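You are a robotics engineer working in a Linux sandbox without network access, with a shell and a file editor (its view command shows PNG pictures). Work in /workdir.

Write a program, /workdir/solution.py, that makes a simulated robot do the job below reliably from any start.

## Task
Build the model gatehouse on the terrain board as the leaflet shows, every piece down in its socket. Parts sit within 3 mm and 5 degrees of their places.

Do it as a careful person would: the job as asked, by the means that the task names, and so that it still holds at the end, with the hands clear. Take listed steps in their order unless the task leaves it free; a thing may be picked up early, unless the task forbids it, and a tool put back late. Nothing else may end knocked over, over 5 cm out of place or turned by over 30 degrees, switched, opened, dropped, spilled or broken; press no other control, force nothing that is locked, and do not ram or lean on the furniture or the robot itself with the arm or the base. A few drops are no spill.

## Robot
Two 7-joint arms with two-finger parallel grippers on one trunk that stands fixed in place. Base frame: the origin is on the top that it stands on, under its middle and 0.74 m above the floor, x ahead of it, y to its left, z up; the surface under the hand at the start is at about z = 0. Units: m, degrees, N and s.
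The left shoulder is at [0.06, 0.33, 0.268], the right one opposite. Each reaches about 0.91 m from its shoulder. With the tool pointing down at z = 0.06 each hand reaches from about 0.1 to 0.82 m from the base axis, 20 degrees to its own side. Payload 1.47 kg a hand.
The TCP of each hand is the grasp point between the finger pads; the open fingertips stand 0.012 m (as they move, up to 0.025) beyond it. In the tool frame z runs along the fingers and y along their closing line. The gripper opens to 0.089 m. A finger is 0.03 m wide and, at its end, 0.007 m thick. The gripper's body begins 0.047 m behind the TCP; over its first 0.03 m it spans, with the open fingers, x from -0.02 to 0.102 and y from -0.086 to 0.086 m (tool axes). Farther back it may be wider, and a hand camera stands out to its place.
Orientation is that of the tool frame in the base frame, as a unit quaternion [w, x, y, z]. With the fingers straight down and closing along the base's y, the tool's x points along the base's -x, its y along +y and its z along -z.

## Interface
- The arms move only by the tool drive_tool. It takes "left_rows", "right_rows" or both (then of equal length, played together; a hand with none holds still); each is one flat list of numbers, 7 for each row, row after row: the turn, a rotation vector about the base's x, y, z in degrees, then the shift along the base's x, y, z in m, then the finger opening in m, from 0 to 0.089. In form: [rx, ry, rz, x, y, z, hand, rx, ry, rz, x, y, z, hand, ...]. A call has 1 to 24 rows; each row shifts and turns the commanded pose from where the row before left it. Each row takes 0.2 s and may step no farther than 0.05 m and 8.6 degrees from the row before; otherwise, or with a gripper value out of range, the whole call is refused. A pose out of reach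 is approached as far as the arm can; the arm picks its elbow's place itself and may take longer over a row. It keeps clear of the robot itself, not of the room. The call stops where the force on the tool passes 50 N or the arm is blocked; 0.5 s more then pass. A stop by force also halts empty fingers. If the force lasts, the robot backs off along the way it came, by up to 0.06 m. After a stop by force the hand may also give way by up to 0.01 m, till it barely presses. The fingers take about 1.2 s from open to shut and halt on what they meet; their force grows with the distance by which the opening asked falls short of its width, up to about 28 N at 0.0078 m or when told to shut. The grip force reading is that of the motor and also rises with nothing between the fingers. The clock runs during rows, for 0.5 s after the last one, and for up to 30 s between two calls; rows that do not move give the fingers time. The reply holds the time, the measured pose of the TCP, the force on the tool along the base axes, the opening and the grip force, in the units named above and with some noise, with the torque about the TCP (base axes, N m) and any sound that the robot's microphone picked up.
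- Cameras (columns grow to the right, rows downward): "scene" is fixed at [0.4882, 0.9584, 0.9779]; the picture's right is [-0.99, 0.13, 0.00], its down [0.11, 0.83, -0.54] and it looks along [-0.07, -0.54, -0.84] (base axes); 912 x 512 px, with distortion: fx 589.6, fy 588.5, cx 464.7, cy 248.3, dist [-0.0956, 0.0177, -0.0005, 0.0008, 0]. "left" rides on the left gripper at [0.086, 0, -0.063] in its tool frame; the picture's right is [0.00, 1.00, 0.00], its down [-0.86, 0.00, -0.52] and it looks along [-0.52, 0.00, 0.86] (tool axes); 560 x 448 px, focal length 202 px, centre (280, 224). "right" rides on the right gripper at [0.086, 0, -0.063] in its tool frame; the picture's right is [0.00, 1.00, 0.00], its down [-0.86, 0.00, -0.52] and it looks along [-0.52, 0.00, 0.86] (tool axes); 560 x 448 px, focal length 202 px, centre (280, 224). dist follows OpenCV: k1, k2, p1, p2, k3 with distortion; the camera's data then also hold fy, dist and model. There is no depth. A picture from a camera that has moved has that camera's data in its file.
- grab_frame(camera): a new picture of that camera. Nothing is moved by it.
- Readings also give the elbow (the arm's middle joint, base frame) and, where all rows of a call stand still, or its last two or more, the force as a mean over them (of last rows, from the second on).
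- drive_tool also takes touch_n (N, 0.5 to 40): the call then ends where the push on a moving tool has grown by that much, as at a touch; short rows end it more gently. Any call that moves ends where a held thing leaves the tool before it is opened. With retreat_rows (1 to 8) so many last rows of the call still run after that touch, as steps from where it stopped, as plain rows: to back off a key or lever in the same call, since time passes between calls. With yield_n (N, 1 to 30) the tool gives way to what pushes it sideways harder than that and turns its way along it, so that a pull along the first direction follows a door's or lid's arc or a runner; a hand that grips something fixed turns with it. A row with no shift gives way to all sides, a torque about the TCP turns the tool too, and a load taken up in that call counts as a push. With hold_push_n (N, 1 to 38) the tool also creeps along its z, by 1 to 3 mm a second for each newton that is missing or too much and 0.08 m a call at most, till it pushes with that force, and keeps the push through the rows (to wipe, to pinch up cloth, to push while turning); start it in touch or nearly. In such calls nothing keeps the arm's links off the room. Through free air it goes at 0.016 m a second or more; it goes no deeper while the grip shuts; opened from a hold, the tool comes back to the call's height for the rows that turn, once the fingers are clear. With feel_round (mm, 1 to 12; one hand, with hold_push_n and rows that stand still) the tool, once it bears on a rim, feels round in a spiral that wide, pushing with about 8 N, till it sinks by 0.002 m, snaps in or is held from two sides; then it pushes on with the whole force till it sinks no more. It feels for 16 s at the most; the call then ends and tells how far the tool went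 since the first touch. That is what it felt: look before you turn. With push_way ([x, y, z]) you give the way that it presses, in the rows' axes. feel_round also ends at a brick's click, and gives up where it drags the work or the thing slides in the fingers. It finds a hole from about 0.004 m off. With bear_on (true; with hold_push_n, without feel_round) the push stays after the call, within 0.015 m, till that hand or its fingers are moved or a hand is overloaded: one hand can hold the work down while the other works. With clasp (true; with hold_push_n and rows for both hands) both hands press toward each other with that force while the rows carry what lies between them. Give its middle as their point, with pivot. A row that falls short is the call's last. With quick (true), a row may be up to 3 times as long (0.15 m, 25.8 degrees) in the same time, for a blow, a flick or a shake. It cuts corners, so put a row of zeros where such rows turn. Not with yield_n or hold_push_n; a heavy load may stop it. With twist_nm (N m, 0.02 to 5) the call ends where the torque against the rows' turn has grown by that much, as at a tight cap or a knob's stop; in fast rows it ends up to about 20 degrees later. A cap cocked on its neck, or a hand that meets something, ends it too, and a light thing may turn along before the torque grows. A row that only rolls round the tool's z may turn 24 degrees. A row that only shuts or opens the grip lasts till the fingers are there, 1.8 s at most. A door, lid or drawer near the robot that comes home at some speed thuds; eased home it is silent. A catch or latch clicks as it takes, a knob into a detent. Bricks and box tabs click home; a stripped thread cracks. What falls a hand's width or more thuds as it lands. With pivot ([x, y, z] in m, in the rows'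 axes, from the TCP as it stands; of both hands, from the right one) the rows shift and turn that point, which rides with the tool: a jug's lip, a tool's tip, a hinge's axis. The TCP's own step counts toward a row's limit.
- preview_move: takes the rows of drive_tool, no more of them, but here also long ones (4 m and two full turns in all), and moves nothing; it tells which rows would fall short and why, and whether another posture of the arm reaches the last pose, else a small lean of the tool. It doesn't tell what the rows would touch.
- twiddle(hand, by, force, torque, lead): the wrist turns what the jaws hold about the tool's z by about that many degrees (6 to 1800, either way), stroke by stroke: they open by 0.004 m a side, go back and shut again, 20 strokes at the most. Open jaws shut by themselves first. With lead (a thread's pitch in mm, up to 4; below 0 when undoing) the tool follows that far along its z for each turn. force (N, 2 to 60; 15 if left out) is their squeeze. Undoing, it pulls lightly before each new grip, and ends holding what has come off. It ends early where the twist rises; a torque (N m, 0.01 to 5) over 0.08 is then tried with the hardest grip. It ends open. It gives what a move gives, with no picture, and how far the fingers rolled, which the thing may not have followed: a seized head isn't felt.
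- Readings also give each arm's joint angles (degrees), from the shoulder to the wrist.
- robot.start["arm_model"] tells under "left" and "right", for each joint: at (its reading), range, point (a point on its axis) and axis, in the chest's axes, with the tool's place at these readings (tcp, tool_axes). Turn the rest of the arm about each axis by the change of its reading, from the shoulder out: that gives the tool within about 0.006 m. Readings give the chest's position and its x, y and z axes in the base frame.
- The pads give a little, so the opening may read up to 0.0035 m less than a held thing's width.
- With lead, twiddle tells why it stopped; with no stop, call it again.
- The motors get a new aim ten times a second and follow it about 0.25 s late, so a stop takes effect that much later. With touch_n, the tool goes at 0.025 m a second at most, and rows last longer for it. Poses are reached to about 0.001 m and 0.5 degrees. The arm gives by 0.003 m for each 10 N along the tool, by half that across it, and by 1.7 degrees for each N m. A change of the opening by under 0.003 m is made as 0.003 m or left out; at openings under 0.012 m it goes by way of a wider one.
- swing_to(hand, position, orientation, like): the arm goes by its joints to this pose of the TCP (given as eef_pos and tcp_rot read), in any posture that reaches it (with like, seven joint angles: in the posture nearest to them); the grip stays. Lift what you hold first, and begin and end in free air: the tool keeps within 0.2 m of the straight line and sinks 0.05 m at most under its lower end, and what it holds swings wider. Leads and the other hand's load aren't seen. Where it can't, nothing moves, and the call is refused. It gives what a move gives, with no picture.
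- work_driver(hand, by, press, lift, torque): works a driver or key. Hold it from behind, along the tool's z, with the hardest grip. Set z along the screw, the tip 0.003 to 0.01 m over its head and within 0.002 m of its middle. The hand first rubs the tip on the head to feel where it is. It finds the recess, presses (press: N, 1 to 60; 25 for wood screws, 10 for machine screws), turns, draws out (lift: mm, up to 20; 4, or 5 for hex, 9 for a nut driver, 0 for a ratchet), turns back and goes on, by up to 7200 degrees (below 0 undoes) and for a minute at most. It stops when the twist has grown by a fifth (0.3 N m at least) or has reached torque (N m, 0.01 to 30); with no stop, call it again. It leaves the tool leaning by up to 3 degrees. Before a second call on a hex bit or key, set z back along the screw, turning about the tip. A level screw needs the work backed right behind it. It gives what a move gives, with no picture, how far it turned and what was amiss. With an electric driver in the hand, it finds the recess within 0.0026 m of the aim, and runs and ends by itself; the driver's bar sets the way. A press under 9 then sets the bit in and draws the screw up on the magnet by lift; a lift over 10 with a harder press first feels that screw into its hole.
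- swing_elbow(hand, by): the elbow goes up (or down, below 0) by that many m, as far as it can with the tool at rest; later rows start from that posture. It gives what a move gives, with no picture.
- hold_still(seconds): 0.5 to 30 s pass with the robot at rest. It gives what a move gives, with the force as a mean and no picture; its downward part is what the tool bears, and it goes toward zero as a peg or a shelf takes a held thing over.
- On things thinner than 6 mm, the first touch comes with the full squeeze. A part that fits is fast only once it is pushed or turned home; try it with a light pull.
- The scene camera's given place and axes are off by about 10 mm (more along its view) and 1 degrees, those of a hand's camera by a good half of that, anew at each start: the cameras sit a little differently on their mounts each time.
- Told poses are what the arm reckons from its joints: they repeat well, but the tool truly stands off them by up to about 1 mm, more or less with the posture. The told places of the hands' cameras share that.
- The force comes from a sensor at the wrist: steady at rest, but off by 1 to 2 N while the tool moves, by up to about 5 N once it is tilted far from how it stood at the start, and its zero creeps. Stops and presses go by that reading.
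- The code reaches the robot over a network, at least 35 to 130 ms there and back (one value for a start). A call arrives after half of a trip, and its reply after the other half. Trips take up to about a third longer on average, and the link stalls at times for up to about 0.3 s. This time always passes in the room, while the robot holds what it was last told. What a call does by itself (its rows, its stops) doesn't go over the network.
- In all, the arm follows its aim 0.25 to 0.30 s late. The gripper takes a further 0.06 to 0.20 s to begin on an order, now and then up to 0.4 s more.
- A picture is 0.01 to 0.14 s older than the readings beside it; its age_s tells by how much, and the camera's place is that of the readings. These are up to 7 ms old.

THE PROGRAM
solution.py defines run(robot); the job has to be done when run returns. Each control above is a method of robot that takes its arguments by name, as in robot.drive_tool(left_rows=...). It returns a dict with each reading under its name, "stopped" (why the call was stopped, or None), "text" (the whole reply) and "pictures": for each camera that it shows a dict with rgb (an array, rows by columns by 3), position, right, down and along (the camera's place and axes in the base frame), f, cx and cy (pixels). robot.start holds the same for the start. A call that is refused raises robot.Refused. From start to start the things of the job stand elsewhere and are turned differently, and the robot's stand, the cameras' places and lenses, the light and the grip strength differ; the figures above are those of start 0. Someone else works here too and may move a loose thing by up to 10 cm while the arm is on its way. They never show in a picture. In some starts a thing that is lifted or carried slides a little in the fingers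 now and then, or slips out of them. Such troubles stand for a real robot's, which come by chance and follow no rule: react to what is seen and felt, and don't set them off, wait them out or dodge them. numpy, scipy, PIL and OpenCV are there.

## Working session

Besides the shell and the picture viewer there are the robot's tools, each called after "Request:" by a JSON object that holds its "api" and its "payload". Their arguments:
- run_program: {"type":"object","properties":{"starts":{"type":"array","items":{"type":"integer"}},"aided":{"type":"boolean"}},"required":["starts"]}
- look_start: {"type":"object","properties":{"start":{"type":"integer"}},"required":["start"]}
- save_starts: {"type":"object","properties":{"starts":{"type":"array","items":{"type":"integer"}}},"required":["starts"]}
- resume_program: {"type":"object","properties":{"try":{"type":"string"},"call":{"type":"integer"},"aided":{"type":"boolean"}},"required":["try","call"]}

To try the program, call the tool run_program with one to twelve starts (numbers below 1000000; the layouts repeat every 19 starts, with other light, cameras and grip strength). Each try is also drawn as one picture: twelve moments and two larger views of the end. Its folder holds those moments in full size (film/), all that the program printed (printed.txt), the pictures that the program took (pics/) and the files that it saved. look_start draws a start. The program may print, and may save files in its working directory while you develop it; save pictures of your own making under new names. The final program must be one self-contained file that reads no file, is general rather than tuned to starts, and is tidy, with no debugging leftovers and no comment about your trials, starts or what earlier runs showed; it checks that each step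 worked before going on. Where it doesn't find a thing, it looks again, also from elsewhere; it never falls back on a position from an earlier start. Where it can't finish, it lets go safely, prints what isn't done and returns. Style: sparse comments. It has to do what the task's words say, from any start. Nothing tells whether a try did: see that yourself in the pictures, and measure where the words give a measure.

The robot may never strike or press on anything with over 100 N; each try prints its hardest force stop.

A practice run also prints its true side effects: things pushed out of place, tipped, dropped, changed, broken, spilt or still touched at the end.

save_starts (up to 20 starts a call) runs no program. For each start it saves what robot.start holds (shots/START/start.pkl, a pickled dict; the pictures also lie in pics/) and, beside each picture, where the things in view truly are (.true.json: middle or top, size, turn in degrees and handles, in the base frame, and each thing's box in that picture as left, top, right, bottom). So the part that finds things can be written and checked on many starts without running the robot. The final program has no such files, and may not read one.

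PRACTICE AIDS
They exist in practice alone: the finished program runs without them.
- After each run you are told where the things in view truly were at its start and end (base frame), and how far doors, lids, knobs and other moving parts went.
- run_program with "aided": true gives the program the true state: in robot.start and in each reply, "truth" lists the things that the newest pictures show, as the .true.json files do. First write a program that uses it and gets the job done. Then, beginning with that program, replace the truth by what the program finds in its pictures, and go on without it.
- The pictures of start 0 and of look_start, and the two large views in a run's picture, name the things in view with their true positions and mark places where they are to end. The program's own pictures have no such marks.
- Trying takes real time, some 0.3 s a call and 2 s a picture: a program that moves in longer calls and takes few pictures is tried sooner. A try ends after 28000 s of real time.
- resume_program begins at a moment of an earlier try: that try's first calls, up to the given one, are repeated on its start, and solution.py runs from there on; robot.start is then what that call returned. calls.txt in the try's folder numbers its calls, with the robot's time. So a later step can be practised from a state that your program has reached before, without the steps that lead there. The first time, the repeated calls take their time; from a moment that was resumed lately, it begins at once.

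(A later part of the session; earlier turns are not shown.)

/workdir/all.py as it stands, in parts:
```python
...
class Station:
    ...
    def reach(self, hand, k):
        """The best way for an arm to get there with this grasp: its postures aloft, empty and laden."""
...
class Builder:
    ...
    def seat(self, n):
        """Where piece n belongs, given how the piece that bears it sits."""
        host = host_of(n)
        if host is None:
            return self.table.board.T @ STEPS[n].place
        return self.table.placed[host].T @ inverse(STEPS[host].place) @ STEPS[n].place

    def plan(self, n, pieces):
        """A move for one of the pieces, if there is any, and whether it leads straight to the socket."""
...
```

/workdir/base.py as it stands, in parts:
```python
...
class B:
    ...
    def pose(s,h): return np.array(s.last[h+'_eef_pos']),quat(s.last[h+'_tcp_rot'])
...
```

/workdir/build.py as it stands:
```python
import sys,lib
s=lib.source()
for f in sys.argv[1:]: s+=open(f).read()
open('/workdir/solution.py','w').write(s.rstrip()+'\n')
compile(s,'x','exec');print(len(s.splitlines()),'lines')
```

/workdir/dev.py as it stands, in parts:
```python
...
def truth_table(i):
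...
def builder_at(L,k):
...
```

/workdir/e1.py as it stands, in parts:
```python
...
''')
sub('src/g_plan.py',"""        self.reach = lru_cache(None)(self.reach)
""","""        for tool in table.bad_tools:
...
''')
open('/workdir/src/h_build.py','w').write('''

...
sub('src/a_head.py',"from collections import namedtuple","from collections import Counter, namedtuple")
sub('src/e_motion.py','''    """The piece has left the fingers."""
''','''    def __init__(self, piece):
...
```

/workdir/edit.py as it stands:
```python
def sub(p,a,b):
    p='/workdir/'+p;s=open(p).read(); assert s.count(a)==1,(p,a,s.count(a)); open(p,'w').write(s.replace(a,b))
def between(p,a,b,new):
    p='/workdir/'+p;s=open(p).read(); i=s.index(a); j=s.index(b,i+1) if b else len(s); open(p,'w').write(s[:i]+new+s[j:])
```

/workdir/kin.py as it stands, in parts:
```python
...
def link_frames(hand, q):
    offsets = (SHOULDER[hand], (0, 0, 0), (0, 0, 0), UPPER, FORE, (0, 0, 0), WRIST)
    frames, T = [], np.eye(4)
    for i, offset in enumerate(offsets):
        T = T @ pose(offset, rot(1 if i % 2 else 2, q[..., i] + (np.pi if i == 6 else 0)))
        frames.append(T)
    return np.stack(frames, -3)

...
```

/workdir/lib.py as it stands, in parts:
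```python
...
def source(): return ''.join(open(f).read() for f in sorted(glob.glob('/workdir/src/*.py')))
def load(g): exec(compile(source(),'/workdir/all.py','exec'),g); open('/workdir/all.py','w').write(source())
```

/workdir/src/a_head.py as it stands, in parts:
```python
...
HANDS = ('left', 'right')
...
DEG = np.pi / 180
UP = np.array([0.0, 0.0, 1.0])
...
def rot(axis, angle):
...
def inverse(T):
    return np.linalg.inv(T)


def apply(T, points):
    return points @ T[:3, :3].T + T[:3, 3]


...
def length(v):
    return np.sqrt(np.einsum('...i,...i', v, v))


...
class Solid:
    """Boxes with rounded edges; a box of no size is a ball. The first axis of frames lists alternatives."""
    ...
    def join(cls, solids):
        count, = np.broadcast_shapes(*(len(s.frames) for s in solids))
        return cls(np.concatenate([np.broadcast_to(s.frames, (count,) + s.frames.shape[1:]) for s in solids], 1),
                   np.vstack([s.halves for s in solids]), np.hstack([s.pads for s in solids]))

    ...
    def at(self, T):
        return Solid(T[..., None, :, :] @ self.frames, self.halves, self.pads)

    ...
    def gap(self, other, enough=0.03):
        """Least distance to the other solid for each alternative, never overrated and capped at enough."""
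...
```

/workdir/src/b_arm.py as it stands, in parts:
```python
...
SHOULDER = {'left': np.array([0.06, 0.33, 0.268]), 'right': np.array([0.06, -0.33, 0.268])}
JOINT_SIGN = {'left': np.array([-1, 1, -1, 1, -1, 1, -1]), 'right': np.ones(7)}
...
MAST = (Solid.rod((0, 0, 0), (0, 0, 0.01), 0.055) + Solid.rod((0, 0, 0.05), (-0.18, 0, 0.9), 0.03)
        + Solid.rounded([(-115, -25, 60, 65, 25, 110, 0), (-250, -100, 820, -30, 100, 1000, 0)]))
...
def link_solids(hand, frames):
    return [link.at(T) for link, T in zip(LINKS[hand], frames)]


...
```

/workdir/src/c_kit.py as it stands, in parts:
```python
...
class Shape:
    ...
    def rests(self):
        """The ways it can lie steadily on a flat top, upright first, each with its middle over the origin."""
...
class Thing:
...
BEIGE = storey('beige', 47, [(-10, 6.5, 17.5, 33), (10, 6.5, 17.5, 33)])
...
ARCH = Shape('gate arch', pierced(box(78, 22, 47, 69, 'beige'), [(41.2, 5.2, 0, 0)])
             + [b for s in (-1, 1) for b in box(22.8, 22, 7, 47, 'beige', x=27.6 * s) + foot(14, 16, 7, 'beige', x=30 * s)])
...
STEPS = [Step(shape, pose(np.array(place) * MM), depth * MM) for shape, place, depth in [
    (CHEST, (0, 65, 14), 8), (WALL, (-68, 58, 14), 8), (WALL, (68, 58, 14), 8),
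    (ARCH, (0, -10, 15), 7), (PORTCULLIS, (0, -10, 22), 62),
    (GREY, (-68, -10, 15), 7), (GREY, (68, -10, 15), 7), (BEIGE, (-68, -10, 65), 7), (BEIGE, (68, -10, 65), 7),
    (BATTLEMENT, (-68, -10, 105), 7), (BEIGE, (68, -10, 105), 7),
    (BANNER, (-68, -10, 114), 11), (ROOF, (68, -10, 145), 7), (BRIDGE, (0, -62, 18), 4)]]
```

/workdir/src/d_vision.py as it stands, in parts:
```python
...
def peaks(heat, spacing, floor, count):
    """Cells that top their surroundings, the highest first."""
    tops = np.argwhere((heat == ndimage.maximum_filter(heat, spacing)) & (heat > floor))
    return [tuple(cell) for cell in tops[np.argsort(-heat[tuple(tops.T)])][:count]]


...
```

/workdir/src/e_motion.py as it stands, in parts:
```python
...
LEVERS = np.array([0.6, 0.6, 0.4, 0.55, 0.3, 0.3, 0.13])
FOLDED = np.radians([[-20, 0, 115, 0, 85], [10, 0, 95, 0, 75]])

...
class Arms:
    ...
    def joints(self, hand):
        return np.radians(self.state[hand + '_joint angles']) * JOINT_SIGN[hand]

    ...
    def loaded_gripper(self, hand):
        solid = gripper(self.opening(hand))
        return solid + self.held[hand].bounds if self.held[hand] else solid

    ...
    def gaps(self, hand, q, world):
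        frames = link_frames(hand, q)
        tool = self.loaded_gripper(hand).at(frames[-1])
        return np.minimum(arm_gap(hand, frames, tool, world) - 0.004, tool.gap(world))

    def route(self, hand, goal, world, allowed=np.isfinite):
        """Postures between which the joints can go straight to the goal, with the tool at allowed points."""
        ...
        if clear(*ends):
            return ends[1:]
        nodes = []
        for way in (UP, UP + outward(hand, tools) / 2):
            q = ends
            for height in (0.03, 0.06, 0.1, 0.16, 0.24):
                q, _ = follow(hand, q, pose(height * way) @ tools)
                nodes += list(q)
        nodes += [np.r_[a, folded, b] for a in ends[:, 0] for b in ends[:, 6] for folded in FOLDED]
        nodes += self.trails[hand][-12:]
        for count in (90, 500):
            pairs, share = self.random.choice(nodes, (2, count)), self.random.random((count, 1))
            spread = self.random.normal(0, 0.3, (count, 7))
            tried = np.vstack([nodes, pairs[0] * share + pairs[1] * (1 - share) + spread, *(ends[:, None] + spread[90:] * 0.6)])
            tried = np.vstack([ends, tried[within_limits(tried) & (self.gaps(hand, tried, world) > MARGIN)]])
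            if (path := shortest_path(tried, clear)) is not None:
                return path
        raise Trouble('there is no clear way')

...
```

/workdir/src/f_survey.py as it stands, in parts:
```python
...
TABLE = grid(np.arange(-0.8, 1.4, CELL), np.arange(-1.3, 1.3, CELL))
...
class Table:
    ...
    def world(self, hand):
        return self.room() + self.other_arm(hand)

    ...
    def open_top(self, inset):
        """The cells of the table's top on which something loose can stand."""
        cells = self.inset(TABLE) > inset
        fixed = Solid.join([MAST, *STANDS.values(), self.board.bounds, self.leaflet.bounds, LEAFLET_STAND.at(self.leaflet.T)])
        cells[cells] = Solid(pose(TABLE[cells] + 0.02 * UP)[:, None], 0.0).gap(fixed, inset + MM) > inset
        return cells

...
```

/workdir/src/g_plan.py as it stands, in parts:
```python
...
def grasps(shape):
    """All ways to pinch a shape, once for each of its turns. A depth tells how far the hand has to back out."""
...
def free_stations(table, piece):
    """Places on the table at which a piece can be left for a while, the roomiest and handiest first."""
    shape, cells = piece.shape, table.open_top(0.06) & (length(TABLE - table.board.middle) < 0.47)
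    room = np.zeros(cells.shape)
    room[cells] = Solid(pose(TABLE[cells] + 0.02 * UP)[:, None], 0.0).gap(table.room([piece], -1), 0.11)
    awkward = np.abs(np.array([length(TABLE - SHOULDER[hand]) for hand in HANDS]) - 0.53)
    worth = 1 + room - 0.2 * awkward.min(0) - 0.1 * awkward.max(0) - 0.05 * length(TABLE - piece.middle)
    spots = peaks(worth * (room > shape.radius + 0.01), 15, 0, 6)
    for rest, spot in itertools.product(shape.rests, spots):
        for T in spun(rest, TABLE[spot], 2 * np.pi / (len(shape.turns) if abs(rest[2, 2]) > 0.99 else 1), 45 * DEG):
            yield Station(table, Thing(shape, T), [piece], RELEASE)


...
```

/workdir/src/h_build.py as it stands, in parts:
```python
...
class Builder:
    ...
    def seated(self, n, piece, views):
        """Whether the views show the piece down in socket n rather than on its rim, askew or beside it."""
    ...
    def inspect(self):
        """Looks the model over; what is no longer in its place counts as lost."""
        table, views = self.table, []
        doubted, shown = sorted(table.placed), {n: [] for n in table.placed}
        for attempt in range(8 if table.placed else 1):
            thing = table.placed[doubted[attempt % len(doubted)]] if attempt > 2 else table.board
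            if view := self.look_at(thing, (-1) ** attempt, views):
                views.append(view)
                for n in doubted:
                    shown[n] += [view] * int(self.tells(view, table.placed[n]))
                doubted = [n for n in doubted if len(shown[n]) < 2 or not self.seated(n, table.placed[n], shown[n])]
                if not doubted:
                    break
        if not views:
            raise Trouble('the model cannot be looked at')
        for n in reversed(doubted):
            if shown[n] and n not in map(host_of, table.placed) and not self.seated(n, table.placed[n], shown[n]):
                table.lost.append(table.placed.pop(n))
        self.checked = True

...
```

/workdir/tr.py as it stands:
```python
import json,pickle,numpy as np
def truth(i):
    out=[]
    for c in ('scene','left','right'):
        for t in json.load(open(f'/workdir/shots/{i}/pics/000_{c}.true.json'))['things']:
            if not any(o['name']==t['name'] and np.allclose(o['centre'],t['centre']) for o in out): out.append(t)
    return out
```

```bash
cd /workdir && ls -la runs/*/log.pkl | awk '{print int($5/1e6), $9}' | tr '\n' ' '; echo; ls shots | tr '\n' ' '; grep -n 'STEP 10' -A28 runs/047_start9009/notes.txt | sed -n 1,75p | cut -c1-200; cat t18.py; nproc
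```

```text
23 runs/007_start11/log.pkl 16 runs/007_start7/log.pkl 23 runs/007_start8/log.pkl 20 runs/008_start0/log.pkl 21 runs/008_start1/log.pkl 21 runs/008_start10/log.pkl 24 runs/008_start11/log.pkl 22 runs/008_start2/log.pkl 21 runs/008_start3/log.pkl 23 runs/008_start4/log.pkl 21 runs/008_start5/log.pkl 11 runs/008_start7/log.pkl 23 runs/008_start9/log.pkl 34 runs/009_start4/log.pkl 37 runs/011_start4/log.pkl 15 runs/020_start5/log.pkl 5 runs/024_start5/log.pkl 14 runs/026_start18/log.pkl 15 runs/027_start16/log.pkl 16 runs/028_start6/log.pkl 13 runs/029_start6/log.pkl 2 runs/032_start4/log.pkl 11 runs/040_start50/log.pkl 11 runs/041_start55/log.pkl 11 runs/042_start60/log.pkl 13 runs/043_start46/log.pkl 30 runs/046_start9009/log.pkl 
0 1 10 11 12 13 14 15 16 17 18 2 3 4 5 6 7 8 9 131:STEP 10 beige storey t=1405 left cost 4.5 at [0.03, 0.08, 0.03] grasp [10.7, -0.0, 17.5] z [-1.0, 0.0, 0.0] final False
132-  picture 54 left
133-  sees beige storey True [-0.5, 1.6, 0.0] -1.3 0.8
134-  drive [-0.6, 2.0, -40.1] miss [0.2, 0.7, -0.3] [0.2, 0.0, 0.4] F [-0.1, -1.1, 0.1] w 70.0 
135-  picture 55 left
136-  sees beige storey True [-0.1, -0.1, 0.0] 0.3 0.8
137-  drive [-0.3, -0.7, -56.0] miss [0.2, -0.1, 0.5] [0.2, 0.0, -0.1] F [0.0, -0.7, 0.0] w 70.0 
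138-  drive [0.0, 0.0, 110.0] miss [0.2, 0.5, 0.0] [0.0, 0.0, -0.2] F [0.2, -0.9, -0.5] w 52.0 
139-  picture 56 left
140-  held kept [-0.0, -0.1, 0.3] [-0.0, 0.2, -0.0] ev [0.77, 0.73] true-fit [-0.2, -0.3, -0.3] zspan 5.0
141-  drive [-0.2, 0.3, -84.7] miss [0.2, 0.1, 0.4] [0.1, -0.0, -0.1] F [0.1, -0.9, -0.2] w 52.0 
142-  picture 57 left
143-  held kept [0.1, -0.1, 0.8] [-0.1, 0.1, 0.1] ev [0.78, 0.77] true-fit [-0.4, 0.2, -1.2] zspan 6.0
144-  drive [-0.4, -0.2, -32.8] miss [-0.3, -0.6, 7.2] [0.1, 0.1, -0.2] F [0.6, -1.1, 0.7] w 52.0 TOUCH
145-  drive [-0.0, -0.1, 96.0] miss [0.5, 1.0, 0.7] [0.0, 0.1, 0.0] F [0.1, -1.2, 0.0] w 60.0 
146-  picture 58 left
147-  sees beige storey True [0.8, 0.5, 0.0] 0.1 0.78
148-  done set_down
149:STEP 10 beige storey t=1477 left cost 2.9 at [-0.11, 0.13, 0.03] grasp [7.7, -0.0, 36.9] z [-0.87, 0.0, -0.5] final True
150-  picture 59 left
151-  sees beige storey True [-0.3, -0.3, 0.0] -0.6 0.77
152-  drive [-5.4, 0.4, -51.9] miss [0.4, 0.1, 0.3] [-0.0, 0.1, 0.1] F [0.4, -0.9, 0.7] w 70.0 
153-  picture 60 left
154-  sees beige storey True [-0.6, 0.5, 0.0] 1.7 0.69
155-  drive [29.9, -0.8, -53.7] miss [-0.5, -0.3, 0.3] [0.0, 0.1, 0.0] F [0.4, -1.1, 0.5] w 70.0 
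156-  drive [0.0, 0.0, 110.0] miss [0.2, -1.0, 0.6] [-0.0, -0.0, 0.1] F [0.4, -1.1, 0.2] w 52.4 
157-! place Trouble there is no clear way
158-  picture 61 left
159-  held kept [0.2, 0.1, 0.1] [-0.0, -0.4, 0.1] ev [0.74, 0.91] true-fit [-0.5, -0.2, -0.3] zspan 5.0
160-  drive [-0.6, 0.3, -85.1] miss [0.1, 0.1, 0.1] [0.1, -0.0, -0.3] F [0.4, -1.4, 0.4] w 52.0 
161-  picture 62 left
162-  held SLID [0.5, 0.0, 1.2] [-0.1, 1.2, 0.2] ev [0.77, 0.93] true-fit [-0.8, 0.2, -1.0] zspan 5.0
163-  drive [-1.0, -0.3, -32.1] miss [0.2, -0.4, 7.8] [0.0, -0.1, 0.0] F [0.3, -1.0, 1.0] w 52.0 TOUCH
164-  drive [-24.9, -0.2, 105.3] miss [0.2, 0.2, 0.2] [0.0, 0.0, 0.0] F [0.3, -1.1, 0.5] w 60.4 
165-  picture 63 left
166-  sees beige storey True [-1.3, -0.1, 0.0] -0.4 0.73
167-  done set_down
168-  done put_aside
169-  picture 64 left
170-  model moved [0.5, 0.5, 0.0] -0.0 rest [0.0, -0.0, 0.6] [0.1, 0.4, 0.0] ev 0.81
171-  picture 65 left
172-  model moved [-0.4, 0.1, 0.0] 0.1 rest [-0.0, -0.0, -0.5] [-0.0, 0.5, -0.0] ev 0.81
173-  seated 0 True views 2 merit 0.62
174-  seated 1 True views 2 merit 0.82
175-  seated 2 True views 2 merit 0.75
176-  seated 3 True views 2 merit 0.70
177-  seated 8 True views 2 merit 0.85
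--
196:STEP 10 beige storey t=1593 left cost 2.9 at [-0.11, 0.13, 0.03] grasp [0.0, 11.7, 36.9] z [-0.0, -0.87, -0.5] final True
197-! take Trouble there is no clear way
198-  picture 72 left
199-  model moved [0.8, -0.5, 0.0] -0.0 rest [0.0, -0.0, 0.4] [0.2, 0.3, -0.0] ev 0.83
200-  picture 73 left
201-  model moved [0.1, 0.2, 0.0] 0.0 rest [0.0, -0.0, -0.4] [0.0, 0.4, 0.0] ev 0.81
202-  seated 0 True views 2 merit 0.65
203-  seated 1 True views 2 merit 0.87
204-  seated 2 True views 2 merit 0.78
205-  seated 3 True views 2 merit 0.77
206-  seated 8 True views 2 merit 0.86
207-  seated 9 True views 2 merit 0.84
208-  picture 74 left
209-  model moved [-0.1, 0.1, 0.0] -0.0 rest [-0.0, 0.0, 0.3] [0.1, 0.1, -0.0] ev 0.87
210-  picture 75 left
211-  model moved [0.1, -0.2, 0.0] 0.0 rest [0.0, 0.0, -0.6] [-0.0, 0.3, 0.0] ev 0.84
212-  picture 76 left
213-  model moved [0.0, -0.0, 0.0] 0.0 rest [0.0, -0.0, 0.6] [0.1, 0.1, 0.0] ev 0.82
214-  seated 4 True views 2 merit 0.67
215-  picture 77 left
216-  model moved [0.4, 0.1, 0.0] -0.0 rest [0.0, -0.0, 0.6] [0.1, 0.2, -0.0] ev 0.87
217-  picture 78 left
218-  model moved [-1.0, -0.7, 0.0] -0.0 rest [-0.0, 0.0, -0.4] [0.1, 0.1, -0.0] ev 0.76
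219-  seated 5 True views 2 merit 0.66
220-  seated 7 True views 2 merit 0.70
221-  picture 79 left
222-  model moved [0.8, 0.9, 0.0] 0.1 rest [0.0, -0.0, 0.3] [0.2, 0.3, -0.0] ev 0.77
from dev import *
import sys
def fake_builder(t):
    b=Builder.__new__(Builder);b.table=t;b.arms=t.arms;return b
if __name__=='__main__':
  for i in map(int,sys.argv[1:]):
    t=truth_table(i);b=fake_builder(t);t0=time.time();msg=[]
    for n,(shape,p,depth) in enumerate(STEPS):
        C=[x for x in t.loose if x.shape is shape]
        for hop in range(3):
            if not C: msg.append('?');break
            try: m,final=b.plan(n,C)
            except Trouble: msg.append(f'{shape.name[:4]}:NONE{C[0].middle[:2].round(2)}');t.loose.remove(C[0]);break
            g=grasps(shape).tools[m.take];tilt=np.degrees(np.arccos(-g[2,2]))*np.sign(g[2,0]);t.active=m.hand
            msg.append(f'{shape.name[:4]}:{m.hand[0]}{m.cost:.1f}'+(f'/{tilt:.0f}' if abs(tilt)>1 else '')+('' if final else '>'))
            t.loose.remove(m.source.piece)
            if final: break
            t.loose.append(m.target.piece);C=[m.target.piece]
        t.placed[n]=Thing(shape,b.seat(n))
    print(i,' '.join(msg),round(time.time()-t0),flush=True)
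2
```

```bash
cd /workdir && export OMP_NUM_THREADS=1 && grep -n 'STEP 10' -B4 runs/046_start9009/notes.txt | grep -E 'picture|STEP'; cat > t73.py <<'EOF'
from dev import *
import dev,sys
L=pickle.load(open('runs/046_start9009/log.pkl','rb'))
K=int(sys.argv[1])
def state():
    b=builder_at(L,K);t=b.table
    for n in range(10): t.placed.setdefault(n,Thing(STEPS[n].shape,b.seat(n)))
    return b,t,[x for x in t.loose if x.shape is BEIGE][0]
if __name__=='__main__':
    b,t,p=state();a=b.arms
    print('corners',apply(t.top,np.array([(x,y,0) for x in (-1,1) for y in (-1,1)])*np.r_[t.half_sides,0]).round(2).tolist())
    p.T=pose((-.111,.13,0))@BEIGE.rests[1]
    for yaw in (0,90,180,270):
        p.T=pose((-.111,.13,0),rot(2,yaw*DEG))@[r for r in BEIGE.rests if abs(r[2,2])<.5][0]
        m,final=b.plan(10,[p]);q=m.source.reach(m.hand,m.take).empty
        print(yaw,m.hand,round(m.cost,1),final,np.degrees(a.joints(m.hand)).round(),np.degrees(q).round())
        base=dev.FOLDED[:2].copy()
        for extra in ([],[[-20,0,50,0,150]],[[-30,0,75,0,135]],[[-45,0,100,0,125]],[[-55,0,140,0,95]]):
            dev.FOLDED=np.vstack([base,np.radians(extra).reshape(-1,5)]);ok=0;t0=time.time()
            for _ in range(3):
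                try: r=a.route(m.hand,q,t.world(m.hand));ok+=1
                except Trouble: pass
            print('   ',extra,ok,round(time.time()-t0,1),flush=True)
        dev.FOLDED=base
EOF
cat lib.py
```

```text
124-  picture 50 left
127:STEP 10 beige storey t=1378 left cost 6.2 at [0.03, 0.08, 0.03] grasp [38.7, -0.0, 33.5] z [-1.0, 0.0, -0.0] final True
import glob,sys
def source(): return ''.join(open(f).read() for f in sorted(glob.glob('/workdir/src/*.py')))
def load(g): exec(compile(source(),'/workdir/all.py','exec'),g); open('/workdir/all.py','w').write(source())
```

```bash
cd /workdir && export OMP_NUM_THREADS=1 && timeout 560 python3 t73.py 50
```

```text
corners [[0.16, -0.73, 0.0], [-0.48, -0.09, 0.0], [1.22, 0.33, 0.0], [0.58, 0.97, 0.0]]
0 left 2.9 True [-43. -30.  -1. 158.  -0.  52.  90.] [-138.   -7.  -10.  140.   15.   73. -155.]
    [] 1 18.2
    [[-20, 0, 50, 0, 150]] 1 18.9
    [[-30, 0, 75, 0, 135]] 0 30.9
    [[-45, 0, 100, 0, 125]] 3 5.2
    [[-55, 0, 140, 0, 95]] 3 4.6
90 left 5.1 True [-43. -30.  -1. 158.  -0.  52.  90.] [-127.  -30.    0.  161.    0.   49.  143.]
    [] 1 17.7
    [[-20, 0, 50, 0, 150]] 3 3.4
    [[-30, 0, 75, 0, 135]] 3 3.8
    [[-45, 0, 100, 0, 125]] 3 4.6
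    [[-55, 0, 140, 0, 95]] 3 2.9
180 right 3.4 True [ 15. -20.   0. 114.   0.  86.  -0.] [  38.   12.   44.  122.   54.   73. -127.]
    [] 3 0.3
    [[-20, 0, 50, 0, 150]] 3 0.2
    [[-30, 0, 75, 0, 135]] 3 0.3
    [[-45, 0, 100, 0, 125]] 3 0.2
    [[-55, 0, 140, 0, 95]] 3 0.3
270 left 4.6 True [-43. -30.  -1. 158.  -0.  52.  90.] [ 116.   -4.   41.  166. -124.  -55.   18.]
    [] 3 0.6
    [[-20, 0, 50, 0, 150]] 3 0.5
    [[-30, 0, 75, 0, 135]] 3 0.4
    [[-45, 0, 100, 0, 125]] 3 0.6
    [[-55, 0, 140, 0, 95]] 3 0.5
```

```bash
cd /workdir && export OMP_NUM_THREADS=1 && python3 - <<'EOF'
from edit import *
sub('src/e_motion.py',"FOLDED = np.radians([[-20, 0, 115, 0, 85], [10, 0, 95, 0, 75]])","FOLDED = np.radians([[-55, 0, 140, 0, 95], [-20, 0, 115, 0, 85], [10, 0, 95, 0, 75]])")
sub('src/g_plan.py','''    """Places on the table at which a piece can be left for a while, the roomiest and handiest first."""
    shape, cells = piece.shape, table.open_top(0.06) & (length(TABLE - table.board.middle) < 0.47)
''','''    """Places before the robot at which a piece can be left for a while, the roomiest and handiest first."""
    shape, cells = piece.shape, table.open_top(0.06) & (length(TABLE - table.board.middle) < 0.47) & (TABLE[..., 0] > 0)
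''')
sub('src/h_build.py','''        for n in reversed(doubted):
            if shown[n] and n not in map(host_of, table.placed) and not self.seated(n, table.placed[n], shown[n]):
''','''        covered = set(map(host_of, table.placed))
        for n in reversed(doubted):
            bare = n not in map(host_of, table.placed)
            if bare and len(shown[n]) > (n in covered) and not self.seated(n, table.placed[n], shown[n]):
''')
EOF
cat > t74.py <<'EOF'
from dev import *
for i in range(19):
    t=truth_table(i);p=[x for x in t.loose if x.shape is ARCH] or t.loose;p=p[0];shape=p.shape
    out=[]
    for front in (False,True):
        cells=t.open_top(0.06)&(length(TABLE-t.board.middle)<.47)&((TABLE[...,0]>0)|(not front))
        room=np.zeros(cells.shape);room[cells]=Solid(pose(TABLE[cells]+.02*UP)[:,None],0.).gap(t.room([p],-1),.11)
        awkward=np.abs(np.array([length(TABLE-SHOULDER[h]) for h in HANDS])-.53)
        worth=1+room-.2*awkward.min(0)-.1*awkward.max(0)-.05*length(TABLE-p.middle)
        out.append([TABLE[s][:2].round(2).tolist() for s in peaks(worth*(room>shape.radius+.01),15,0,6)])
    print(i,len(out[0]),len(out[1]),'same' if out[0]==out[1] else out)
EOF
python3 t74.py
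cat > t75.py <<'EOF'
import sys;sys.argv=['',50]
from t73 import *
import dev
b,t,p=state();a=b.arms;rng=np.random.default_rng(1)
for spot in ((-.11,.13),(-.1,-.13),(-.05,-.15),(-.2,-.1),(-.03,.12),(-.15,-.2)):
    p.T=pose((*spot,0),rot(2,rng.uniform(0,6.3)))
    m,final=b.plan(10,[p])
    if not m: print(spot,'none');continue
    R=m.source.reach(m.hand,m.take);out=[];t0=time.time();keep=dict(a.state)
    try: a.route(m.hand,R.empty,t.world(m.hand));out.append('in')
    except Trouble: out.append('NOIN')
    a.state=dict(keep,**{m.hand+'_joint angles':np.degrees(R.laden)*JOINT_SIGN[m.hand],m.hand+'_grip_width':.052});a.held[m.hand]=Thing(BEIGE,inverse(m.source.grasps.tools[m.take]))
    try: t.route(m.hand,m.target.reach(m.hand,m.leave).laden);out.append('out')
    except Trouble: out.append('NOOUT')
    a.state=keep;a.held[m.hand]=None
    print(spot,m.hand,round(m.cost,1),final,np.degrees(R.empty).round(),out,round(time.time()-t0),flush=True)
EOF
timeout 400 python3 t75.py
```

```text
0 6 6 [[[0.25, -0.08], [0.23, 0.04], [0.4, -0.15], [-0.03, 0.17], [0.36, 0.66], [0.6, 0.5]], [[0.25, -0.08], [0.23, 0.04], [0.4, -0.15], [0.36, 0.66], [0.0, 0.22], [0.6, 0.5]]]
1 6 6 [[[-0.11, 0.13], [0.41, 0.61], [0.49, 0.06], [0.01, -0.17], [0.65, 0.4], [0.37, -0.3]], [[0.41, 0.61], [0.49, 0.06], [0.01, -0.17], [0.65, 0.4], [0.37, -0.3], [0.46, 0.31]]]
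2 6 6 [[[0.44, -0.08], [0.48, 0.57], [-0.01, 0.17], [0.49, 0.18], [0.23, 0.13], [0.18, -0.1]], [[0.44, -0.08], [0.48, 0.57], [0.0, 0.17], [0.49, 0.18], [0.23, 0.13], [0.18, -0.1]]]
3 6 6 [[[-0.11, 0.13], [0.44, 0.55], [0.35, -0.21], [0.12, 0.08], [0.49, 0.29], [0.48, 0.07]], [[0.44, 0.55], [0.35, -0.21], [0.12, 0.08], [0.49, 0.29], [0.48, 0.07], [0.0, 0.12]]]
4 6 6 same
5 6 6 [[[0.44, -0.08], [0.3, 0.72], [-0.04, 0.16], [0.2, 0.06], [0.46, 0.31], [0.07, -0.12]], [[0.44, -0.08], [0.3, 0.72], [0.2, 0.06], [0.46, 0.31], [0.0, 0.14], [0.07, -0.12]]]
6 6 6 [[[0.53, 0.31], [0.01, 0.17], [0.31, 0.51], [0.23, -0.19], [-0.01, -0.13], [-0.01, -0.23]], [[0.53, 0.31], [0.01, 0.17], [0.31, 0.51], [0.23, -0.19], [0.41, -0.15], [0.0, -0.13]]]
7 6 6 [[[0.34, -0.02], [-0.04, -0.16], [0.44, -0.58], [0.18, -0.4], [0.33, -0.7], [0.72, -0.39]], [[0.34, -0.02], [0.0, -0.17], [0.44, -0.58], [0.18, -0.4], [0.33, -0.7], [0.72, -0.39]]]
8 6 6 same
9 6 6 same
10 6 6 [[[-0.21, 0.06], [0.53, 0.33], [0.49, 0.09], [-0.16, -0.11], [0.69, 0.15], [0.6, 0.18]], [[0.53, 0.33], [0.49, 0.09], [0.69, 0.15], [0.6, 0.18], [0.09, 0.21], [0.36, 0.55]]]
11 6 6 same
12 6 6 same
13 6 6 same
14 6 6 same
15 6 6 [[[0.04, 0.16], [0.48, 0.51], [-0.06, -0.14], [0.36, -0.23], [0.11, -0.08], [-0.06, 0.42]], [[0.04, 0.16], [0.48, 0.51], [0.36, -0.23], [0.11, -0.08], [0.0, 0.44], [0.54, -0.1]]]
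16 6 6 [[[0.25, -0.12], [-0.14, 0.14], [0.0, -0.16], [0.41, 0.62], [0.19, 0.34], [0.62, 0.45]], [[0.25, -0.12], [0.0, -0.16], [0.41, 0.62], [0.19, 0.34], [0.62, 0.45], [0.11, 0.21]]]
17 6 6 same
18 6 6 same
(-0.11, 0.13) left 1.2 True [-126.  -22.  -12.  154.    5.   60.   35.] ['in', 'out'] 2
(-0.1, -0.13) right 1.5 True [118. -22.  18. 153.  -1.  61. 151.] ['in', 'out'] 2
(-0.05, -0.15) right 1.6 True [132. -30.  -5. 160.  -7.  65. -11.] ['NOIN', 'out'] 9
(-0.2, -0.1) right 1.2 True [139. -15.   0. 150.   0.  45. -24.] ['NOIN', 'out'] 21
(-0.03, 0.12) left 1.5 True [-93. -47. -22. 170. -19.  56. 150.] ['in', 'out'] 0
(-0.15, -0.2) right 1.5 True [139. -21.  10. 153.   3.  63.  -6.] ['NOIN', 'out'] 8
```

```bash
cd /workdir && export OMP_NUM_THREADS=1 && sed -i 's/(TABLE\[..., 0\] > 0)/(TABLE[..., 0] > 0.08)/' src/g_plan.py && sed -i 's/TABLE\[...,0\]>0)/TABLE[...,0]>.08)/; s/,.same. if out.*$/)/' t74.py && python3 t74.py | tr '\n' ';'; cat > t76.py <<'EOF'
import sys;sys.argv=['',50]
from t73 import *
import dev
b,t,p=state();a=b.arms;hand='right';W=t.world(hand)
print(np.degrees(t.rests['left']).round())
for f in ([-55,0,140,0,95],[-45,0,100,0,125],[-20,0,50,0,150],[-30,0,75,0,135],[-40,0,160,0,90],[-30,0,150,0,100],[-45,0,170,0,55]):
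    q=np.radians([[q1,*f,q7] for q7 in (0,) for q1 in range(0,150,10)])
    F=link_frames(hand,q)
    print(f,(F[-1][0,:3,3]-SHOULDER[hand]).round(2),(a.gaps(hand,q,W)*1000).round().astype(int).tolist())
    S=Solid.join(link_solids(hand,F)+[a.loaded_gripper(hand).at(F[-1])])
    print('      walls',(S.gap(Solid.join(t.walls))*1000).round().astype(int).tolist(),'mast',(S.gap(MAST)*1000).round().astype(int).tolist())
EOF
python3 t76.py
```

```text
0 6 6;1 6 6;2 6 6;3 6 6;4 6 6;5 6 6;6 6 6;7 6 6;8 6 6;9 6 6;10 6 6;11 6 6;12 6 6;13 6 6;14 6 6;15 6 6;16 6 6;17 6 6;18 6 6;[105. -30.   0. 110.   0. 100.   0.]
[-55, 0, 140, 0, 95] [0.2  0.   0.07] [-41, -55, -63, -64, -58, -55, -48, -36, -17, 6, 26, 14, 23, 26, 26]
      walls [-37, -51, -59, -60, -54, -51, -44, -32, -13, 10, 30, 30, 30, 30, 30] mast [30, 30, 30, 30, 30, 30, 30, 30, 30, 30, 30, 14, 23, 30, 30]
[-45, 0, 100, 0, 125] [0.14 0.   0.26] [-45, -37, -28, -26, -20, -15, -10, -4, 2, 8, 13, 18, 22, 25, 26]
      walls [-41, -33, -24, -22, -16, -11, -6, 0, 6, 12, 17, 22, 26, 29, 30] mast [30, 30, 30, 30, 30, 30, 30, 30, 30, 30, 30, 30, 30, 30, 30]
[-20, 0, 50, 0, 150] [0.13 0.   0.38] [-154, -146, -138, -135, -132, -128, -124, -119, -113, -109, -104, -100, -96, -93, -92]
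      walls [-150, -142, -134, -131, -128, -124, -120, -115, -109, -105, -100, -96, -92, -89, -88] mast [30, 30, 30, 30, 30, 30, 30, 30, 30, 30, 30, 30, 30, 30, 30]
[-30, 0, 75, 0, 135] [0.16 0.   0.33] [-117, -108, -97, -92, -87, -80, -73, -66, -59, -52, -46, -40, -36, -32, -31]
      walls [-113, -104, -93, -88, -83, -76, -69, -62, -55, -48, -42, -36, -32, -28, -27] mast [30, 30, 30, 30, 30, 30, 30, 30, 30, 30, 30, 30, 30, 30, 30]
[-40, 0, 160, 0, 90] [ 0.13  0.   -0.1 ] [3, -5, -7, -4, 3, 7, 11, 20, 26, 26, 26, 25, 26, 26, 26]
      walls [7, -1, -3, 0, 7, 11, 15, 24, 30, 30, 30, 30, 30, 30, 30] mast [30, 30, 30, 30, 30, 30, 30, 30, 30, 30, 30, 29, 30, 30, 30]
[-30, 0, 150, 0, 100] [ 0.13  0.   -0.06] [26, 26, 26, 26, 26, 26, 26, 26, 26, 26, 14, -12, 1, 26, 26]
      walls [30, 30, 30, 30, 30, 30, 30, 30, 30, 30, 30, 30, 30, 30, 30] mast [30, 30, 30, 30, 30, 30, 30, 30, 30, 30, 18, -8, 5, 30, 30]
[-45, 0, 170, 0, 55] [ 0.23  0.   -0.14] [-13, -23, -27, -26, -19, -15, -10, 0, 15, 21, -13, -23, 21, 21, 21]
      walls [-9, -19, -23, -22, -15, -11, -6, 4, 19, 30, 30, 30, 30, 30, 30] mast [30, 30, 30, 30, 30, 30, 30, 30, 30, 30, -13, -23, 30, 30, 30]
```

```bash
cd /workdir && export OMP_NUM_THREADS=1 && cat > t77.py <<'EOF'
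import sys;which=int(sys.argv[1]);sys.argv=['',50]
from t73 import *
import dev
b,t,p=state();a=b.arms;rng=np.random.default_rng(1);goals=[]
for spot in ((-.11,.13),(-.1,-.13),(-.05,-.15),(-.2,-.1),(-.08,.16),(-.15,-.2)):
    p.T=pose((*spot,0),rot(2,rng.uniform(0,6.3)));m,final=b.plan(10,[p]);goals.append((m.hand,m.source.reach(m.hand,m.take).empty))
goals+=[('left',np.radians([-138,-7,-10,140,15,73,-155])),('left',np.radians([-127,-30,0,161,0,49,143]))]
base=dev.FOLDED[1:].copy()
for extra in ([[[-55,0,140,0,95]],[[-35,0,145,0,105]]],[[[-35,0,135,0,120]],[[-55,0,140,0,95],[-35,0,145,0,105]]])[which]:
    dev.FOLDED=np.vstack([base,np.radians(extra).reshape(-1,5)]);out=[];t0=time.time()
    for hand,q in goals:
        try: t.route(hand,q);out.append(1)
        except Trouble: out.append(0)
    print(extra,out,round(time.time()-t0),flush=True)
EOF
timeout 500 python3 t77.py 0 & timeout 500 python3 t77.py 1; wait
```

```text
[[-55, 0, 140, 0, 95]] [1, 1, 1, 1, 1, 1, 1, 1] 15
[[-35, 0, 135, 0, 120]] [1, 1, 1, 1, 1, 1, 1, 1] 18
[[-55, 0, 140, 0, 95], [-35, 0, 145, 0, 105]] [1, 1, 1, 1, 1, 1, 1, 1] 10
[[-35, 0, 145, 0, 105]] [1, 1, 1, 1, 1, 1, 1, 1] 30
```

```bash
cd /workdir && export OMP_NUM_THREADS=1 && python3 - <<'EOF'
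from edit import *
sub('src/e_motion.py',"FOLDED = np.radians([[-55, 0, 140, 0, 95], [-20, 0, 115, 0, 85], [10, 0, 95, 0, 75]])",
 "FOLDED = np.radians([[-20, 0, 115, 0, 85], [10, 0, 95, 0, 75]])\nTUCKED = np.radians([[-55, 0, 140, 0, 95], [-35, 0, 145, 0, 105]])  # Close enough to the shoulder to get past the mast.")
sub('src/e_motion.py','''        nodes += [np.r_[a, folded, b] for a in ends[:, 0] for b in ends[:, 6] for folded in FOLDED]
        nodes += self.trails[hand][-12:]
        for count in (90, 500):
''','''        nodes += self.trails[hand][-12:]
        for count, bends in ((90, FOLDED), (500, TUCKED)):
            nodes += [np.r_[a, bend, b] for a in ends[:, 0] for b in ends[:, 6] for bend in bends]
''')
EOF
sed -i 's/try: a.route(m.hand,R.empty,t.world(m.hand))/try: t.route(m.hand,R.empty)/' t75.py; timeout 400 python3 t75.py; python3 build.py; python3 -m pyflakes solution.py 2>&1 | head; awk 'length>130' solution.py | wc -l; cp -r src src_bak_1140
```

```text
(-0.11, 0.13) left 1.2 True [-126.  -22.  -12.  154.    5.   60.   35.] ['NOIN', 'out'] 18
(-0.1, -0.13) right 1.5 True [118. -22.  18. 153.  -1.  61. 151.] ['in', 'out'] 14
(-0.05, -0.15) right 1.6 True [132. -30.  -5. 160.  -7.  65. -11.] ['in', 'out'] 2
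(-0.2, -0.1) right 1.2 True [139. -15.   0. 150.   0.  45. -24.] ['NOIN', 'NOOUT'] 31
(-0.03, 0.12) left 1.5 True [-93. -47. -22. 170. -19.  56. 150.] ['in', 'out'] 0
(-0.15, -0.2) right 1.5 True [139. -21.  10. 153.   3.  63.  -6.] ['in', 'out'] 10
2069 lines
python3.13: No module named pyflakes
7
```

```bash
cd /workdir && cat src/d_vision.py
```

```text
# ---------------------------------------------------------------- seeing

TABLE_RGB = np.array([180.0, 150.0, 104.0])
DIRECTIONS = 8
KERNEL = np.ones((5, 5), np.uint8)
BALL = unit(np.array([p for p in itertools.product((-1.0, 0, 1), repeat=3) if any(p)]))


def tint(rgb):
    r, g, b = np.moveaxis(np.log(rgb + 6.0) - np.log(TABLE_RGB + 6), -1, 0)
    return np.stack([(r + g + b) / 3, r - g, g - b], -1)


def likeness_table():
    tints = tint(np.stack(np.meshgrid(*[np.arange(2, 256, 4)] * 3, indexing='ij'), -1).reshape(-1, 3))
    grain = 0.012 * np.exp(-tints[:, :1])
    miss = [(((tints - mean) / np.hypot(spread, grain)) ** 2).sum(1) for mean, spread in COLOURS.values()]
    return (1 / (1 + (np.array(miss) / 7) ** 3)).astype(np.float32)


LIKENESS = likeness_table()


def camera_pose(picture):
    axes = np.transpose([picture[k] for k in ('right', 'down', 'along')])
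    return pose(picture['position'], Rotation.from_matrix(axes).as_matrix())


class Camera:
    def __init__(self):
        self.fix, self.slack = np.eye(4), 0.007
        self.wood = TABLE_RGB


class View:
    """One picture of a hand's camera, free of colour cast, with the robot masked out."""

    def __init__(self, picture, camera, tool, own, robot):
        self.camera, self.told, self.tool = camera, camera_pose(picture), tool
        self.focal, self.centre = picture['f'], np.array([picture['cx'], picture['cy']]) - 0.5
        rgb = picture['rgb']
        self.depth = self.depth_of(robot, rgb.shape[:2])
        self.depth = np.where(np.isinf(self.depth_of(own.at(tool), rgb.shape[:2])), self.depth, self.finger_depth())
        self.depth[:3] = self.depth[-3:] = self.depth[:, :3] = self.depth[:, -3:] = 0
        self.free = np.isinf(self.depth)
        rgb = cv2.GaussianBlur(rgb.astype(np.float32), (0, 0), 0.6)
        pixels = rgb[self.free][::7]
        bright, red, yellow = tint(pixels).T
        wood = (bright > -0.7) & (np.abs(red) < 0.15) & (np.abs(yellow - 0.05) < 0.2)
        if wood.sum() > 2000:
            camera.wood = np.median(pixels[wood], 0)
        self.rgb = rgb * (TABLE_RGB / camera.wood).astype(np.float32)
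        self.codes = (np.clip(self.rgb, 0, 255).astype(np.int32) >> 2) @ np.array([4096, 64, 1], np.int32)

    @property
    def T(self):
        return self.told @ self.camera.fix

    def depth_of(self, robot, size):
        """How far each pixel sees before the robot may be in the way."""
        depth = np.full(size, np.inf, np.float32)
        hulls = [apply(F, np.sign(BALL) * half + BALL * pad * 1.1)
                 for F, half, pad in zip(inverse(self.T) @ robot.frames[0], robot.halves, robot.pads)]
        for points in sorted(hulls, key=lambda points: -points[:, 2].min()):
            if points[:, 2].max() > 0.01:
                uv = points[:, :2] / np.maximum(points[:, 2:], 0.01) * self.focal + self.centre
                cv2.fillConvexPoly(depth, cv2.convexHull(uv.round().astype(np.int32)), max(points[:, 2].min(), 0))
        return np.where(cv2.erode(np.isinf(depth).astype(np.uint8), KERNEL), np.inf, cv2.erode(depth, KERNEL))

    def finger_depth(self):
        """For each row, how far it is to the side of the fingers that faces the camera."""
        x, _, z = (inverse(self.tool) @ self.T)[:3]
        slopes = (np.arange(len(self.depth))[:, None] - self.centre[1]) / self.focal
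        depth = (x[3] - 0.016) / np.maximum(-x[2] - slopes * x[1], 0.1)
        return (depth * (z[3] + depth * (z[2] + slopes * z[1]) > -0.038)).astype(np.float32)

    def project(self, points):
        T = self.T
        seen = (points - T[:3, 3]) @ T[:3, :3]
        return np.where(seen[..., 2:] > 0.01, seen[..., :2] / np.maximum(seen[..., 2:], 0.01) * self.focal + self.centre, -9)

    def pixel(self, points):
        """Row and column of each point, and whether it lies in the picture and before the robot."""
        uv, T = np.clip(self.project(points) + 0.5, 0, np.subtract(self.free.shape[::-1], 1)).astype(np.int32), self.T
        pixel = uv[..., 1], uv[..., 0]
        return pixel, np.abs(points @ T[:3, 2] - T[:3, 3] @ T[:3, 2]) < self.depth[pixel]

    def shows(self, points, things=()):
        seen, eye = self.pixel(points)[1], self.T[:3, 3]
        rays = points - eye
        for thing in things:
            k = np.flatnonzero(seen & (length(np.cross(unit(rays), thing.middle - eye)) < thing.shape.radius))
            if len(k):
                hit = thing.shape.cast(apply(inverse(thing.T), eye), rays[k] @ thing.T[:3, :3])[0]
                seen[k] = hit > 1 - 0.5 * MM / length(rays[k])
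        return seen

    def like(self, colour):
        return LIKENESS[list(COLOURS).index(colour)][self.codes]

    def normals(self, points, tangents):
        along = unit(self.project(points + tangents * 1e-4) - self.project(points))
        return along[:, ::-1] * [-1, 1]

    @cached_property
    def edge_maps(self):
        """For each direction, how clear an edge across it runs near each pixel."""
        level = cv2.blur(self.rgb.mean(2), (5, 5)) + 25
        gx, gy = (cv2.Sobel(self.rgb, -1, *d) / (8 * level[..., None]) for d in ((1, 0), (0, 1)))
        a, b = (cv2.GaussianBlur(m.mean(2), (0, 0), 0.7) for m in (gx * gx - gy * gy, 2 * gx * gy))
        power = np.hypot(a, b) + 1e-9
        maps = []
        for angle in np.arange(DIRECTIONS) * 2 * np.pi / DIRECTIONS:
            aligned = np.maximum(a * np.cos(angle) + b * np.sin(angle), 0) / power
            clear = cv2.GaussianBlur((power / (power + 0.025 ** 2) * aligned ** 3).astype(np.float32), (0, 0), 0.8)
            maps.append((clear * 255).astype(np.uint8))
        return np.array(maps)

    @cached_property
    def clutter(self):
        """How unlike the bare table each pixel is, by its colour or by the edges round it."""
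        edges = cv2.GaussianBlur(np.where(self.free, self.edge_maps.max(0), 0).astype(np.float32), (0, 0), 3) / 255
        return np.maximum(1 - self.like('wood'), np.clip(4 * edges - 0.4, 0, 1))

    def nearest_edges(self, uv, normals, reach):
        """Offset along each normal to the clearest edge within reach pixels, and its contrast."""
        steps = np.arange(-reach - 1.5, reach + 1.6, 0.5)
        line = uv[:, None] + steps[:, None] * normals[:, None]
        profile = sum(cv2.remap(self.rgb, (line + side * normals[:, None, ::-1] * [-1, 1]).astype(np.float32), None,
                                cv2.INTER_CUBIC, borderMode=cv2.BORDER_REPLICATE) for side in (-1, 0, 1)) / 3
        slope = length(profile[:, 2:] - profile[:, :-2]) / (1.7 * (profile.mean((1, 2))[:, None] + 25))
        before, at, after, steps = slope[:, :-2], slope[:, 1:-1], slope[:, 2:], steps[2:-2]
        worth = np.sqrt(at) * ((at > before) & (at >= after)) * np.exp(-(steps / reach) ** 2)
        k = np.arange(len(uv)), worth.argmax(1)
        fraction = (before[k] - after[k]) / np.minimum(2 * (before[k] - 2 * at[k] + after[k]), -1e-9)
        return steps[k[1]] + 0.5 * np.clip(fraction, -1, 1), np.where(worth[k] > 0, at[k], 0)


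def visible_edges(view, thing, others=(), limit=None):
    points, tangents = (a[:limit] for a in thing.shape.edges)
    points, tangents = apply(thing.T, points), tangents @ thing.T[:3, :3].T
    seen = view.shows(points, [thing, *others])
    seen &= np.abs((unit(points - view.T[:3, 3]) * tangents).sum(1)) < 0.97
    return points[seen], tangents[seen]


def visible_faces(eye, thing):
    eye = apply(inverse(thing.T), eye)
    rays = thing.shape.inner - eye
    hit, k = thing.shape.cast(eye, rays)
    return apply(thing.T, eye + rays * np.minimum(hit, 1)[:, None]), thing.shape.colours[k]


def share_seen(view, thing, others):
    return view.shows(visible_faces(view.T[:3, 3], thing)[0], others).mean()


def best_views(views, point, things=(), count=4):
    """The nearest views that show the surroundings of a point."""
    probes = point + BALL * [0.025, 0.025, 0.005]
    views = sorted(views, key=lambda view: length(view.T[:3, 3] - point))
    return list(itertools.islice((view for view in views if view.shows(probes, things).mean() > 0.7), count))


def search(shape, starts, offsets, views, others=()):
    """Tries each start pose at each offset; gives the best pose of each start, the likeliest first."""
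    found = []
    for T in starts:
        thing, score = Thing(shape, T), np.zeros(len(offsets))
        for view in views:
            points, tangents = visible_edges(view, thing, others, 450 if shape.radius > 0.1 else 200)
            if len(points):
                normals = view.normals(points, tangents)
                way = np.round(np.arctan2(normals[:, 1], normals[:, 0]) / np.pi * DIRECTIONS).astype(int) % DIRECTIONS
                pixel, seen = view.pixel(points + offsets[:, None])
                score += np.where(seen, view.edge_maps[(way, *pixel)], 60).sum(1) / (255 * (len(points) + 3))
            points, colours = visible_faces(view.T[:3, 3], thing)
            pixel, seen = view.pixel(points + offsets[:, None])
            seen &= view.shows(points, others) if others else True
            score += 0.7 * np.where(seen, LIKENESS[colours, view.codes[pixel]], 0.3).mean(1)
        found.append((score.max() / len(views), pose(offsets[score.argmax()]) @ T))
    return sorted(found, key=lambda f: -f[0])


def spun(rest, point, span=2 * np.pi, step=10 * DEG):
    return pose(point, rot(2, np.arange(0, span - 1e-6, step))) @ rest


def patch(span, step):
    steps = np.arange(-span, span + 1e-6, step)
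    return grid(steps, steps).reshape(-1, 3)


def cube(span, step):
    return (patch(span, step)[:, None] + np.outer(np.arange(-span, span + 1e-6, step), UP)).reshape(-1, 3)


def align(things, views, others, pivot, spread, reaches=(5, 3, 2, 1.5)):
    """The motion that lays the things' edges on those in the views.

    spread is how far they may be off: degrees about and mm along the axes of the pivot."""
    spread = np.multiply(spread, [DEG] * 3 + [MM] * 3)
    edges = [[np.vstack(a) for a in zip(*(visible_edges(view, t, [o for o in (*things, *others) if o is not t])
                                          for t in things))] for view in views]
    total = np.zeros(6)
    for reach in reaches:
        motion, rows = pivot @ twist(total) @ inverse(pivot), [np.zeros((0, 8))]
        for view, (points, tangents) in zip(views, edges):
            if len(points):
                points = apply(motion, points)
                uv, normals = view.project(points), view.normals(points, tangents @ motion[:3, :3].T)
                offset, contrast = view.nearest_edges(uv, normals, reach)
                pull = np.stack([((view.project(points + axis * 1e-5) - uv) * normals).sum(1) * 1e5
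                                 for axis in pivot[:3, :3].T], 1)
                rows.append(np.column_stack([np.cross(apply(inverse(pivot), points), pull), pull, offset,
                                             contrast ** 2 / (contrast ** 2 + 0.03 ** 2)]))
        rows = np.vstack(rows)
        J, offset, trust, step = rows[:, :6] * spread, rows[:, 6], rows[:, 7], np.zeros(6)
        for tolerance in reach * np.array([1, 0.6, 0.4, 0.3, 0.3]):
            weight = trust / (1 + ((offset - J @ step) / tolerance) ** 2) ** 2 / tolerance ** 2 / 8
            step = np.linalg.solve((J.T * weight) @ J + np.eye(6), (J.T * weight) @ offset - total / (spread + 1e-12))
        total += step * spread
    return pivot @ twist(total) @ inverse(pivot)


def settle(thing, views, others, spread=(0, 0, 10, 8, 8, 0), reaches=(5, 3, 2, 1.5)):
    """The thing where the views show it, by default shifted and turned on its level."""
    return Thing(thing.shape, align([thing], views, others, pose(thing.middle), spread, reaches) @ thing.T)


def evidence(thing, views, others=()):
    """How well the views bear a thing out, from 0 to 1, by its edges and its colours."""
    edge, colour = [np.zeros(12)], [np.zeros(2)]
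    for view in views:
        points, tangents = visible_edges(view, thing, others)
        if len(points):
            offset, contrast = view.nearest_edges(view.project(points), view.normals(points, tangents), 2)
            pixel = view.focal / length(thing.middle - view.T[:3, 3]) * MM
            edge.append(contrast ** 2 / (contrast ** 2 + 0.02 ** 2) / (1 + (offset / np.hypot(0.7, 0.6 * pixel)) ** 4))
        points, colours = visible_faces(view.T[:3, 3], thing)
        colour.append(LIKENESS[colours, view.codes[view.pixel(points)[0]]][view.shows(points, others)])
    return np.hstack(edge).mean(), np.hstack(colour).mean()


def coverage(fits, view, others):
    """For each fit, how much it covers of what the rival fits show to have the thing's colour."""
    outlines = [ConvexHull(view.project(apply(fit.T, fit.shape.corners))).equations for fit in fits]
    missed = []
    for fit in fits:
        points, colours = visible_faces(view.T[:3, 3], fit)
        like = LIKENESS[colours, view.codes[view.pixel(points)[0]]] * view.shows(points, others)
        missed.append([np.mean(like * ((view.project(points) @ sides[:, :2].T + sides[:, 2]).max(1) > 2)) for sides in outlines])
    return 1 - np.max(missed, 0)


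def peaks(heat, spacing, floor, count):
    """Cells that top their surroundings, the highest first."""
    tops = np.argwhere((heat == ndimage.maximum_filter(heat, spacing)) & (heat > floor))
    return [tuple(cell) for cell in tops[np.argsort(-heat[tuple(tops.T)])][:count]]


def on_plane(views, cells, measure, things=(), reach=1.3):
    """Mean of a measure of each view over the cells, nearer views counting more, and the weight behind it."""
    total, weight = np.zeros(cells.shape[:-1]), np.zeros(cells.shape[:-1])
    for view in views:
        distance = length(cells - view.T[:3, 3])
        near = distance < reach
        pixel = view.pixel(cells[near])[0]
        share = view.shows(cells[near], things) * view.free[pixel] * (view.focal / distance[near] / 600) ** 2
        total[near] += share * measure(view)[pixel]
        weight[near] += share
    return total / (weight + 1e-9), weight
```

```bash
cd /workdir && export OMP_NUM_THREADS=1 && python3 - <<'EOF'
from edit import *
sub('src/e_motion.py',"((90, FOLDED), (500, TUCKED))","((90, FOLDED), (90, TUCKED), (500, ()))")
EOF
timeout 400 python3 t75.py; python3 build.py; awk 'length>130 {print FILENAME": "length": "$0}' src/*.py; rm -r src_bak_1140; cp -r src src_bak_1140
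```

```text
(-0.11, 0.13) left 1.2 True [-126.  -22.  -12.  154.    5.   60.   35.] ['in', 'out'] 7
(-0.1, -0.13) right 1.5 True [118. -22.  18. 153.  -1.  61. 151.] ['in', 'out'] 4
(-0.05, -0.15) right 1.6 True [132. -30.  -5. 160.  -7.  65. -11.] ['in', 'out'] 5
(-0.2, -0.1) right 1.2 True [139. -15.   0. 150.   0.  45. -24.] ['in', 'out'] 7
(-0.03, 0.12) left 1.5 True [-93. -47. -22. 170. -19.  56. 150.] ['in', 'out'] 0
(-0.15, -0.2) right 1.5 True [139. -21.  10. 153.   3.  63.  -6.] ['in', 'out'] 5
2069 lines
src/e_motion.py: 134:         robot = Solid.join([MAST, self.body(OTHER[hand]), STANDS[hand], *link_solids(hand, link_frames(hand, self.joints(hand))[:2])])
src/f_survey.py: 132:         near |= outside(apply(inverse(thing.T), TABLE + thing.middle[2] * UP) - thing.shape.middle, thing.shape.size / 2) < distance
src/f_survey.py: 131:         options = [(worth + LIKELIER, thing) for worth, thing in guesses(shape, shape.rests, near, self.ground(), cells, things, 1)
src/g_plan.py: 132:             self.costs += 2 * ((length((self.tools - tool)[:, :3, 3]) < 0.03) & (length(turn_between(self.tools, tool)) < 20 * DEG))
src/h_build.py: 133:             found = [(score, doubt + 0.17 * apart(T, kept)[1], T) for score, T in search(held.shape, starts, slides, [view], others)]
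src/h_build.py: 131:         return share_seen(view, piece, self.table.things([piece])) > 0.25 and (piece.shape is not PORTCULLIS or 0.35 < slant < 0.9)
src/h_build.py: 133:         pieces = sorted((thing for thing in table.loose if thing.bounds.gap(over_board) < 0), key=lambda thing: thing.middle[2])[-1:]
```

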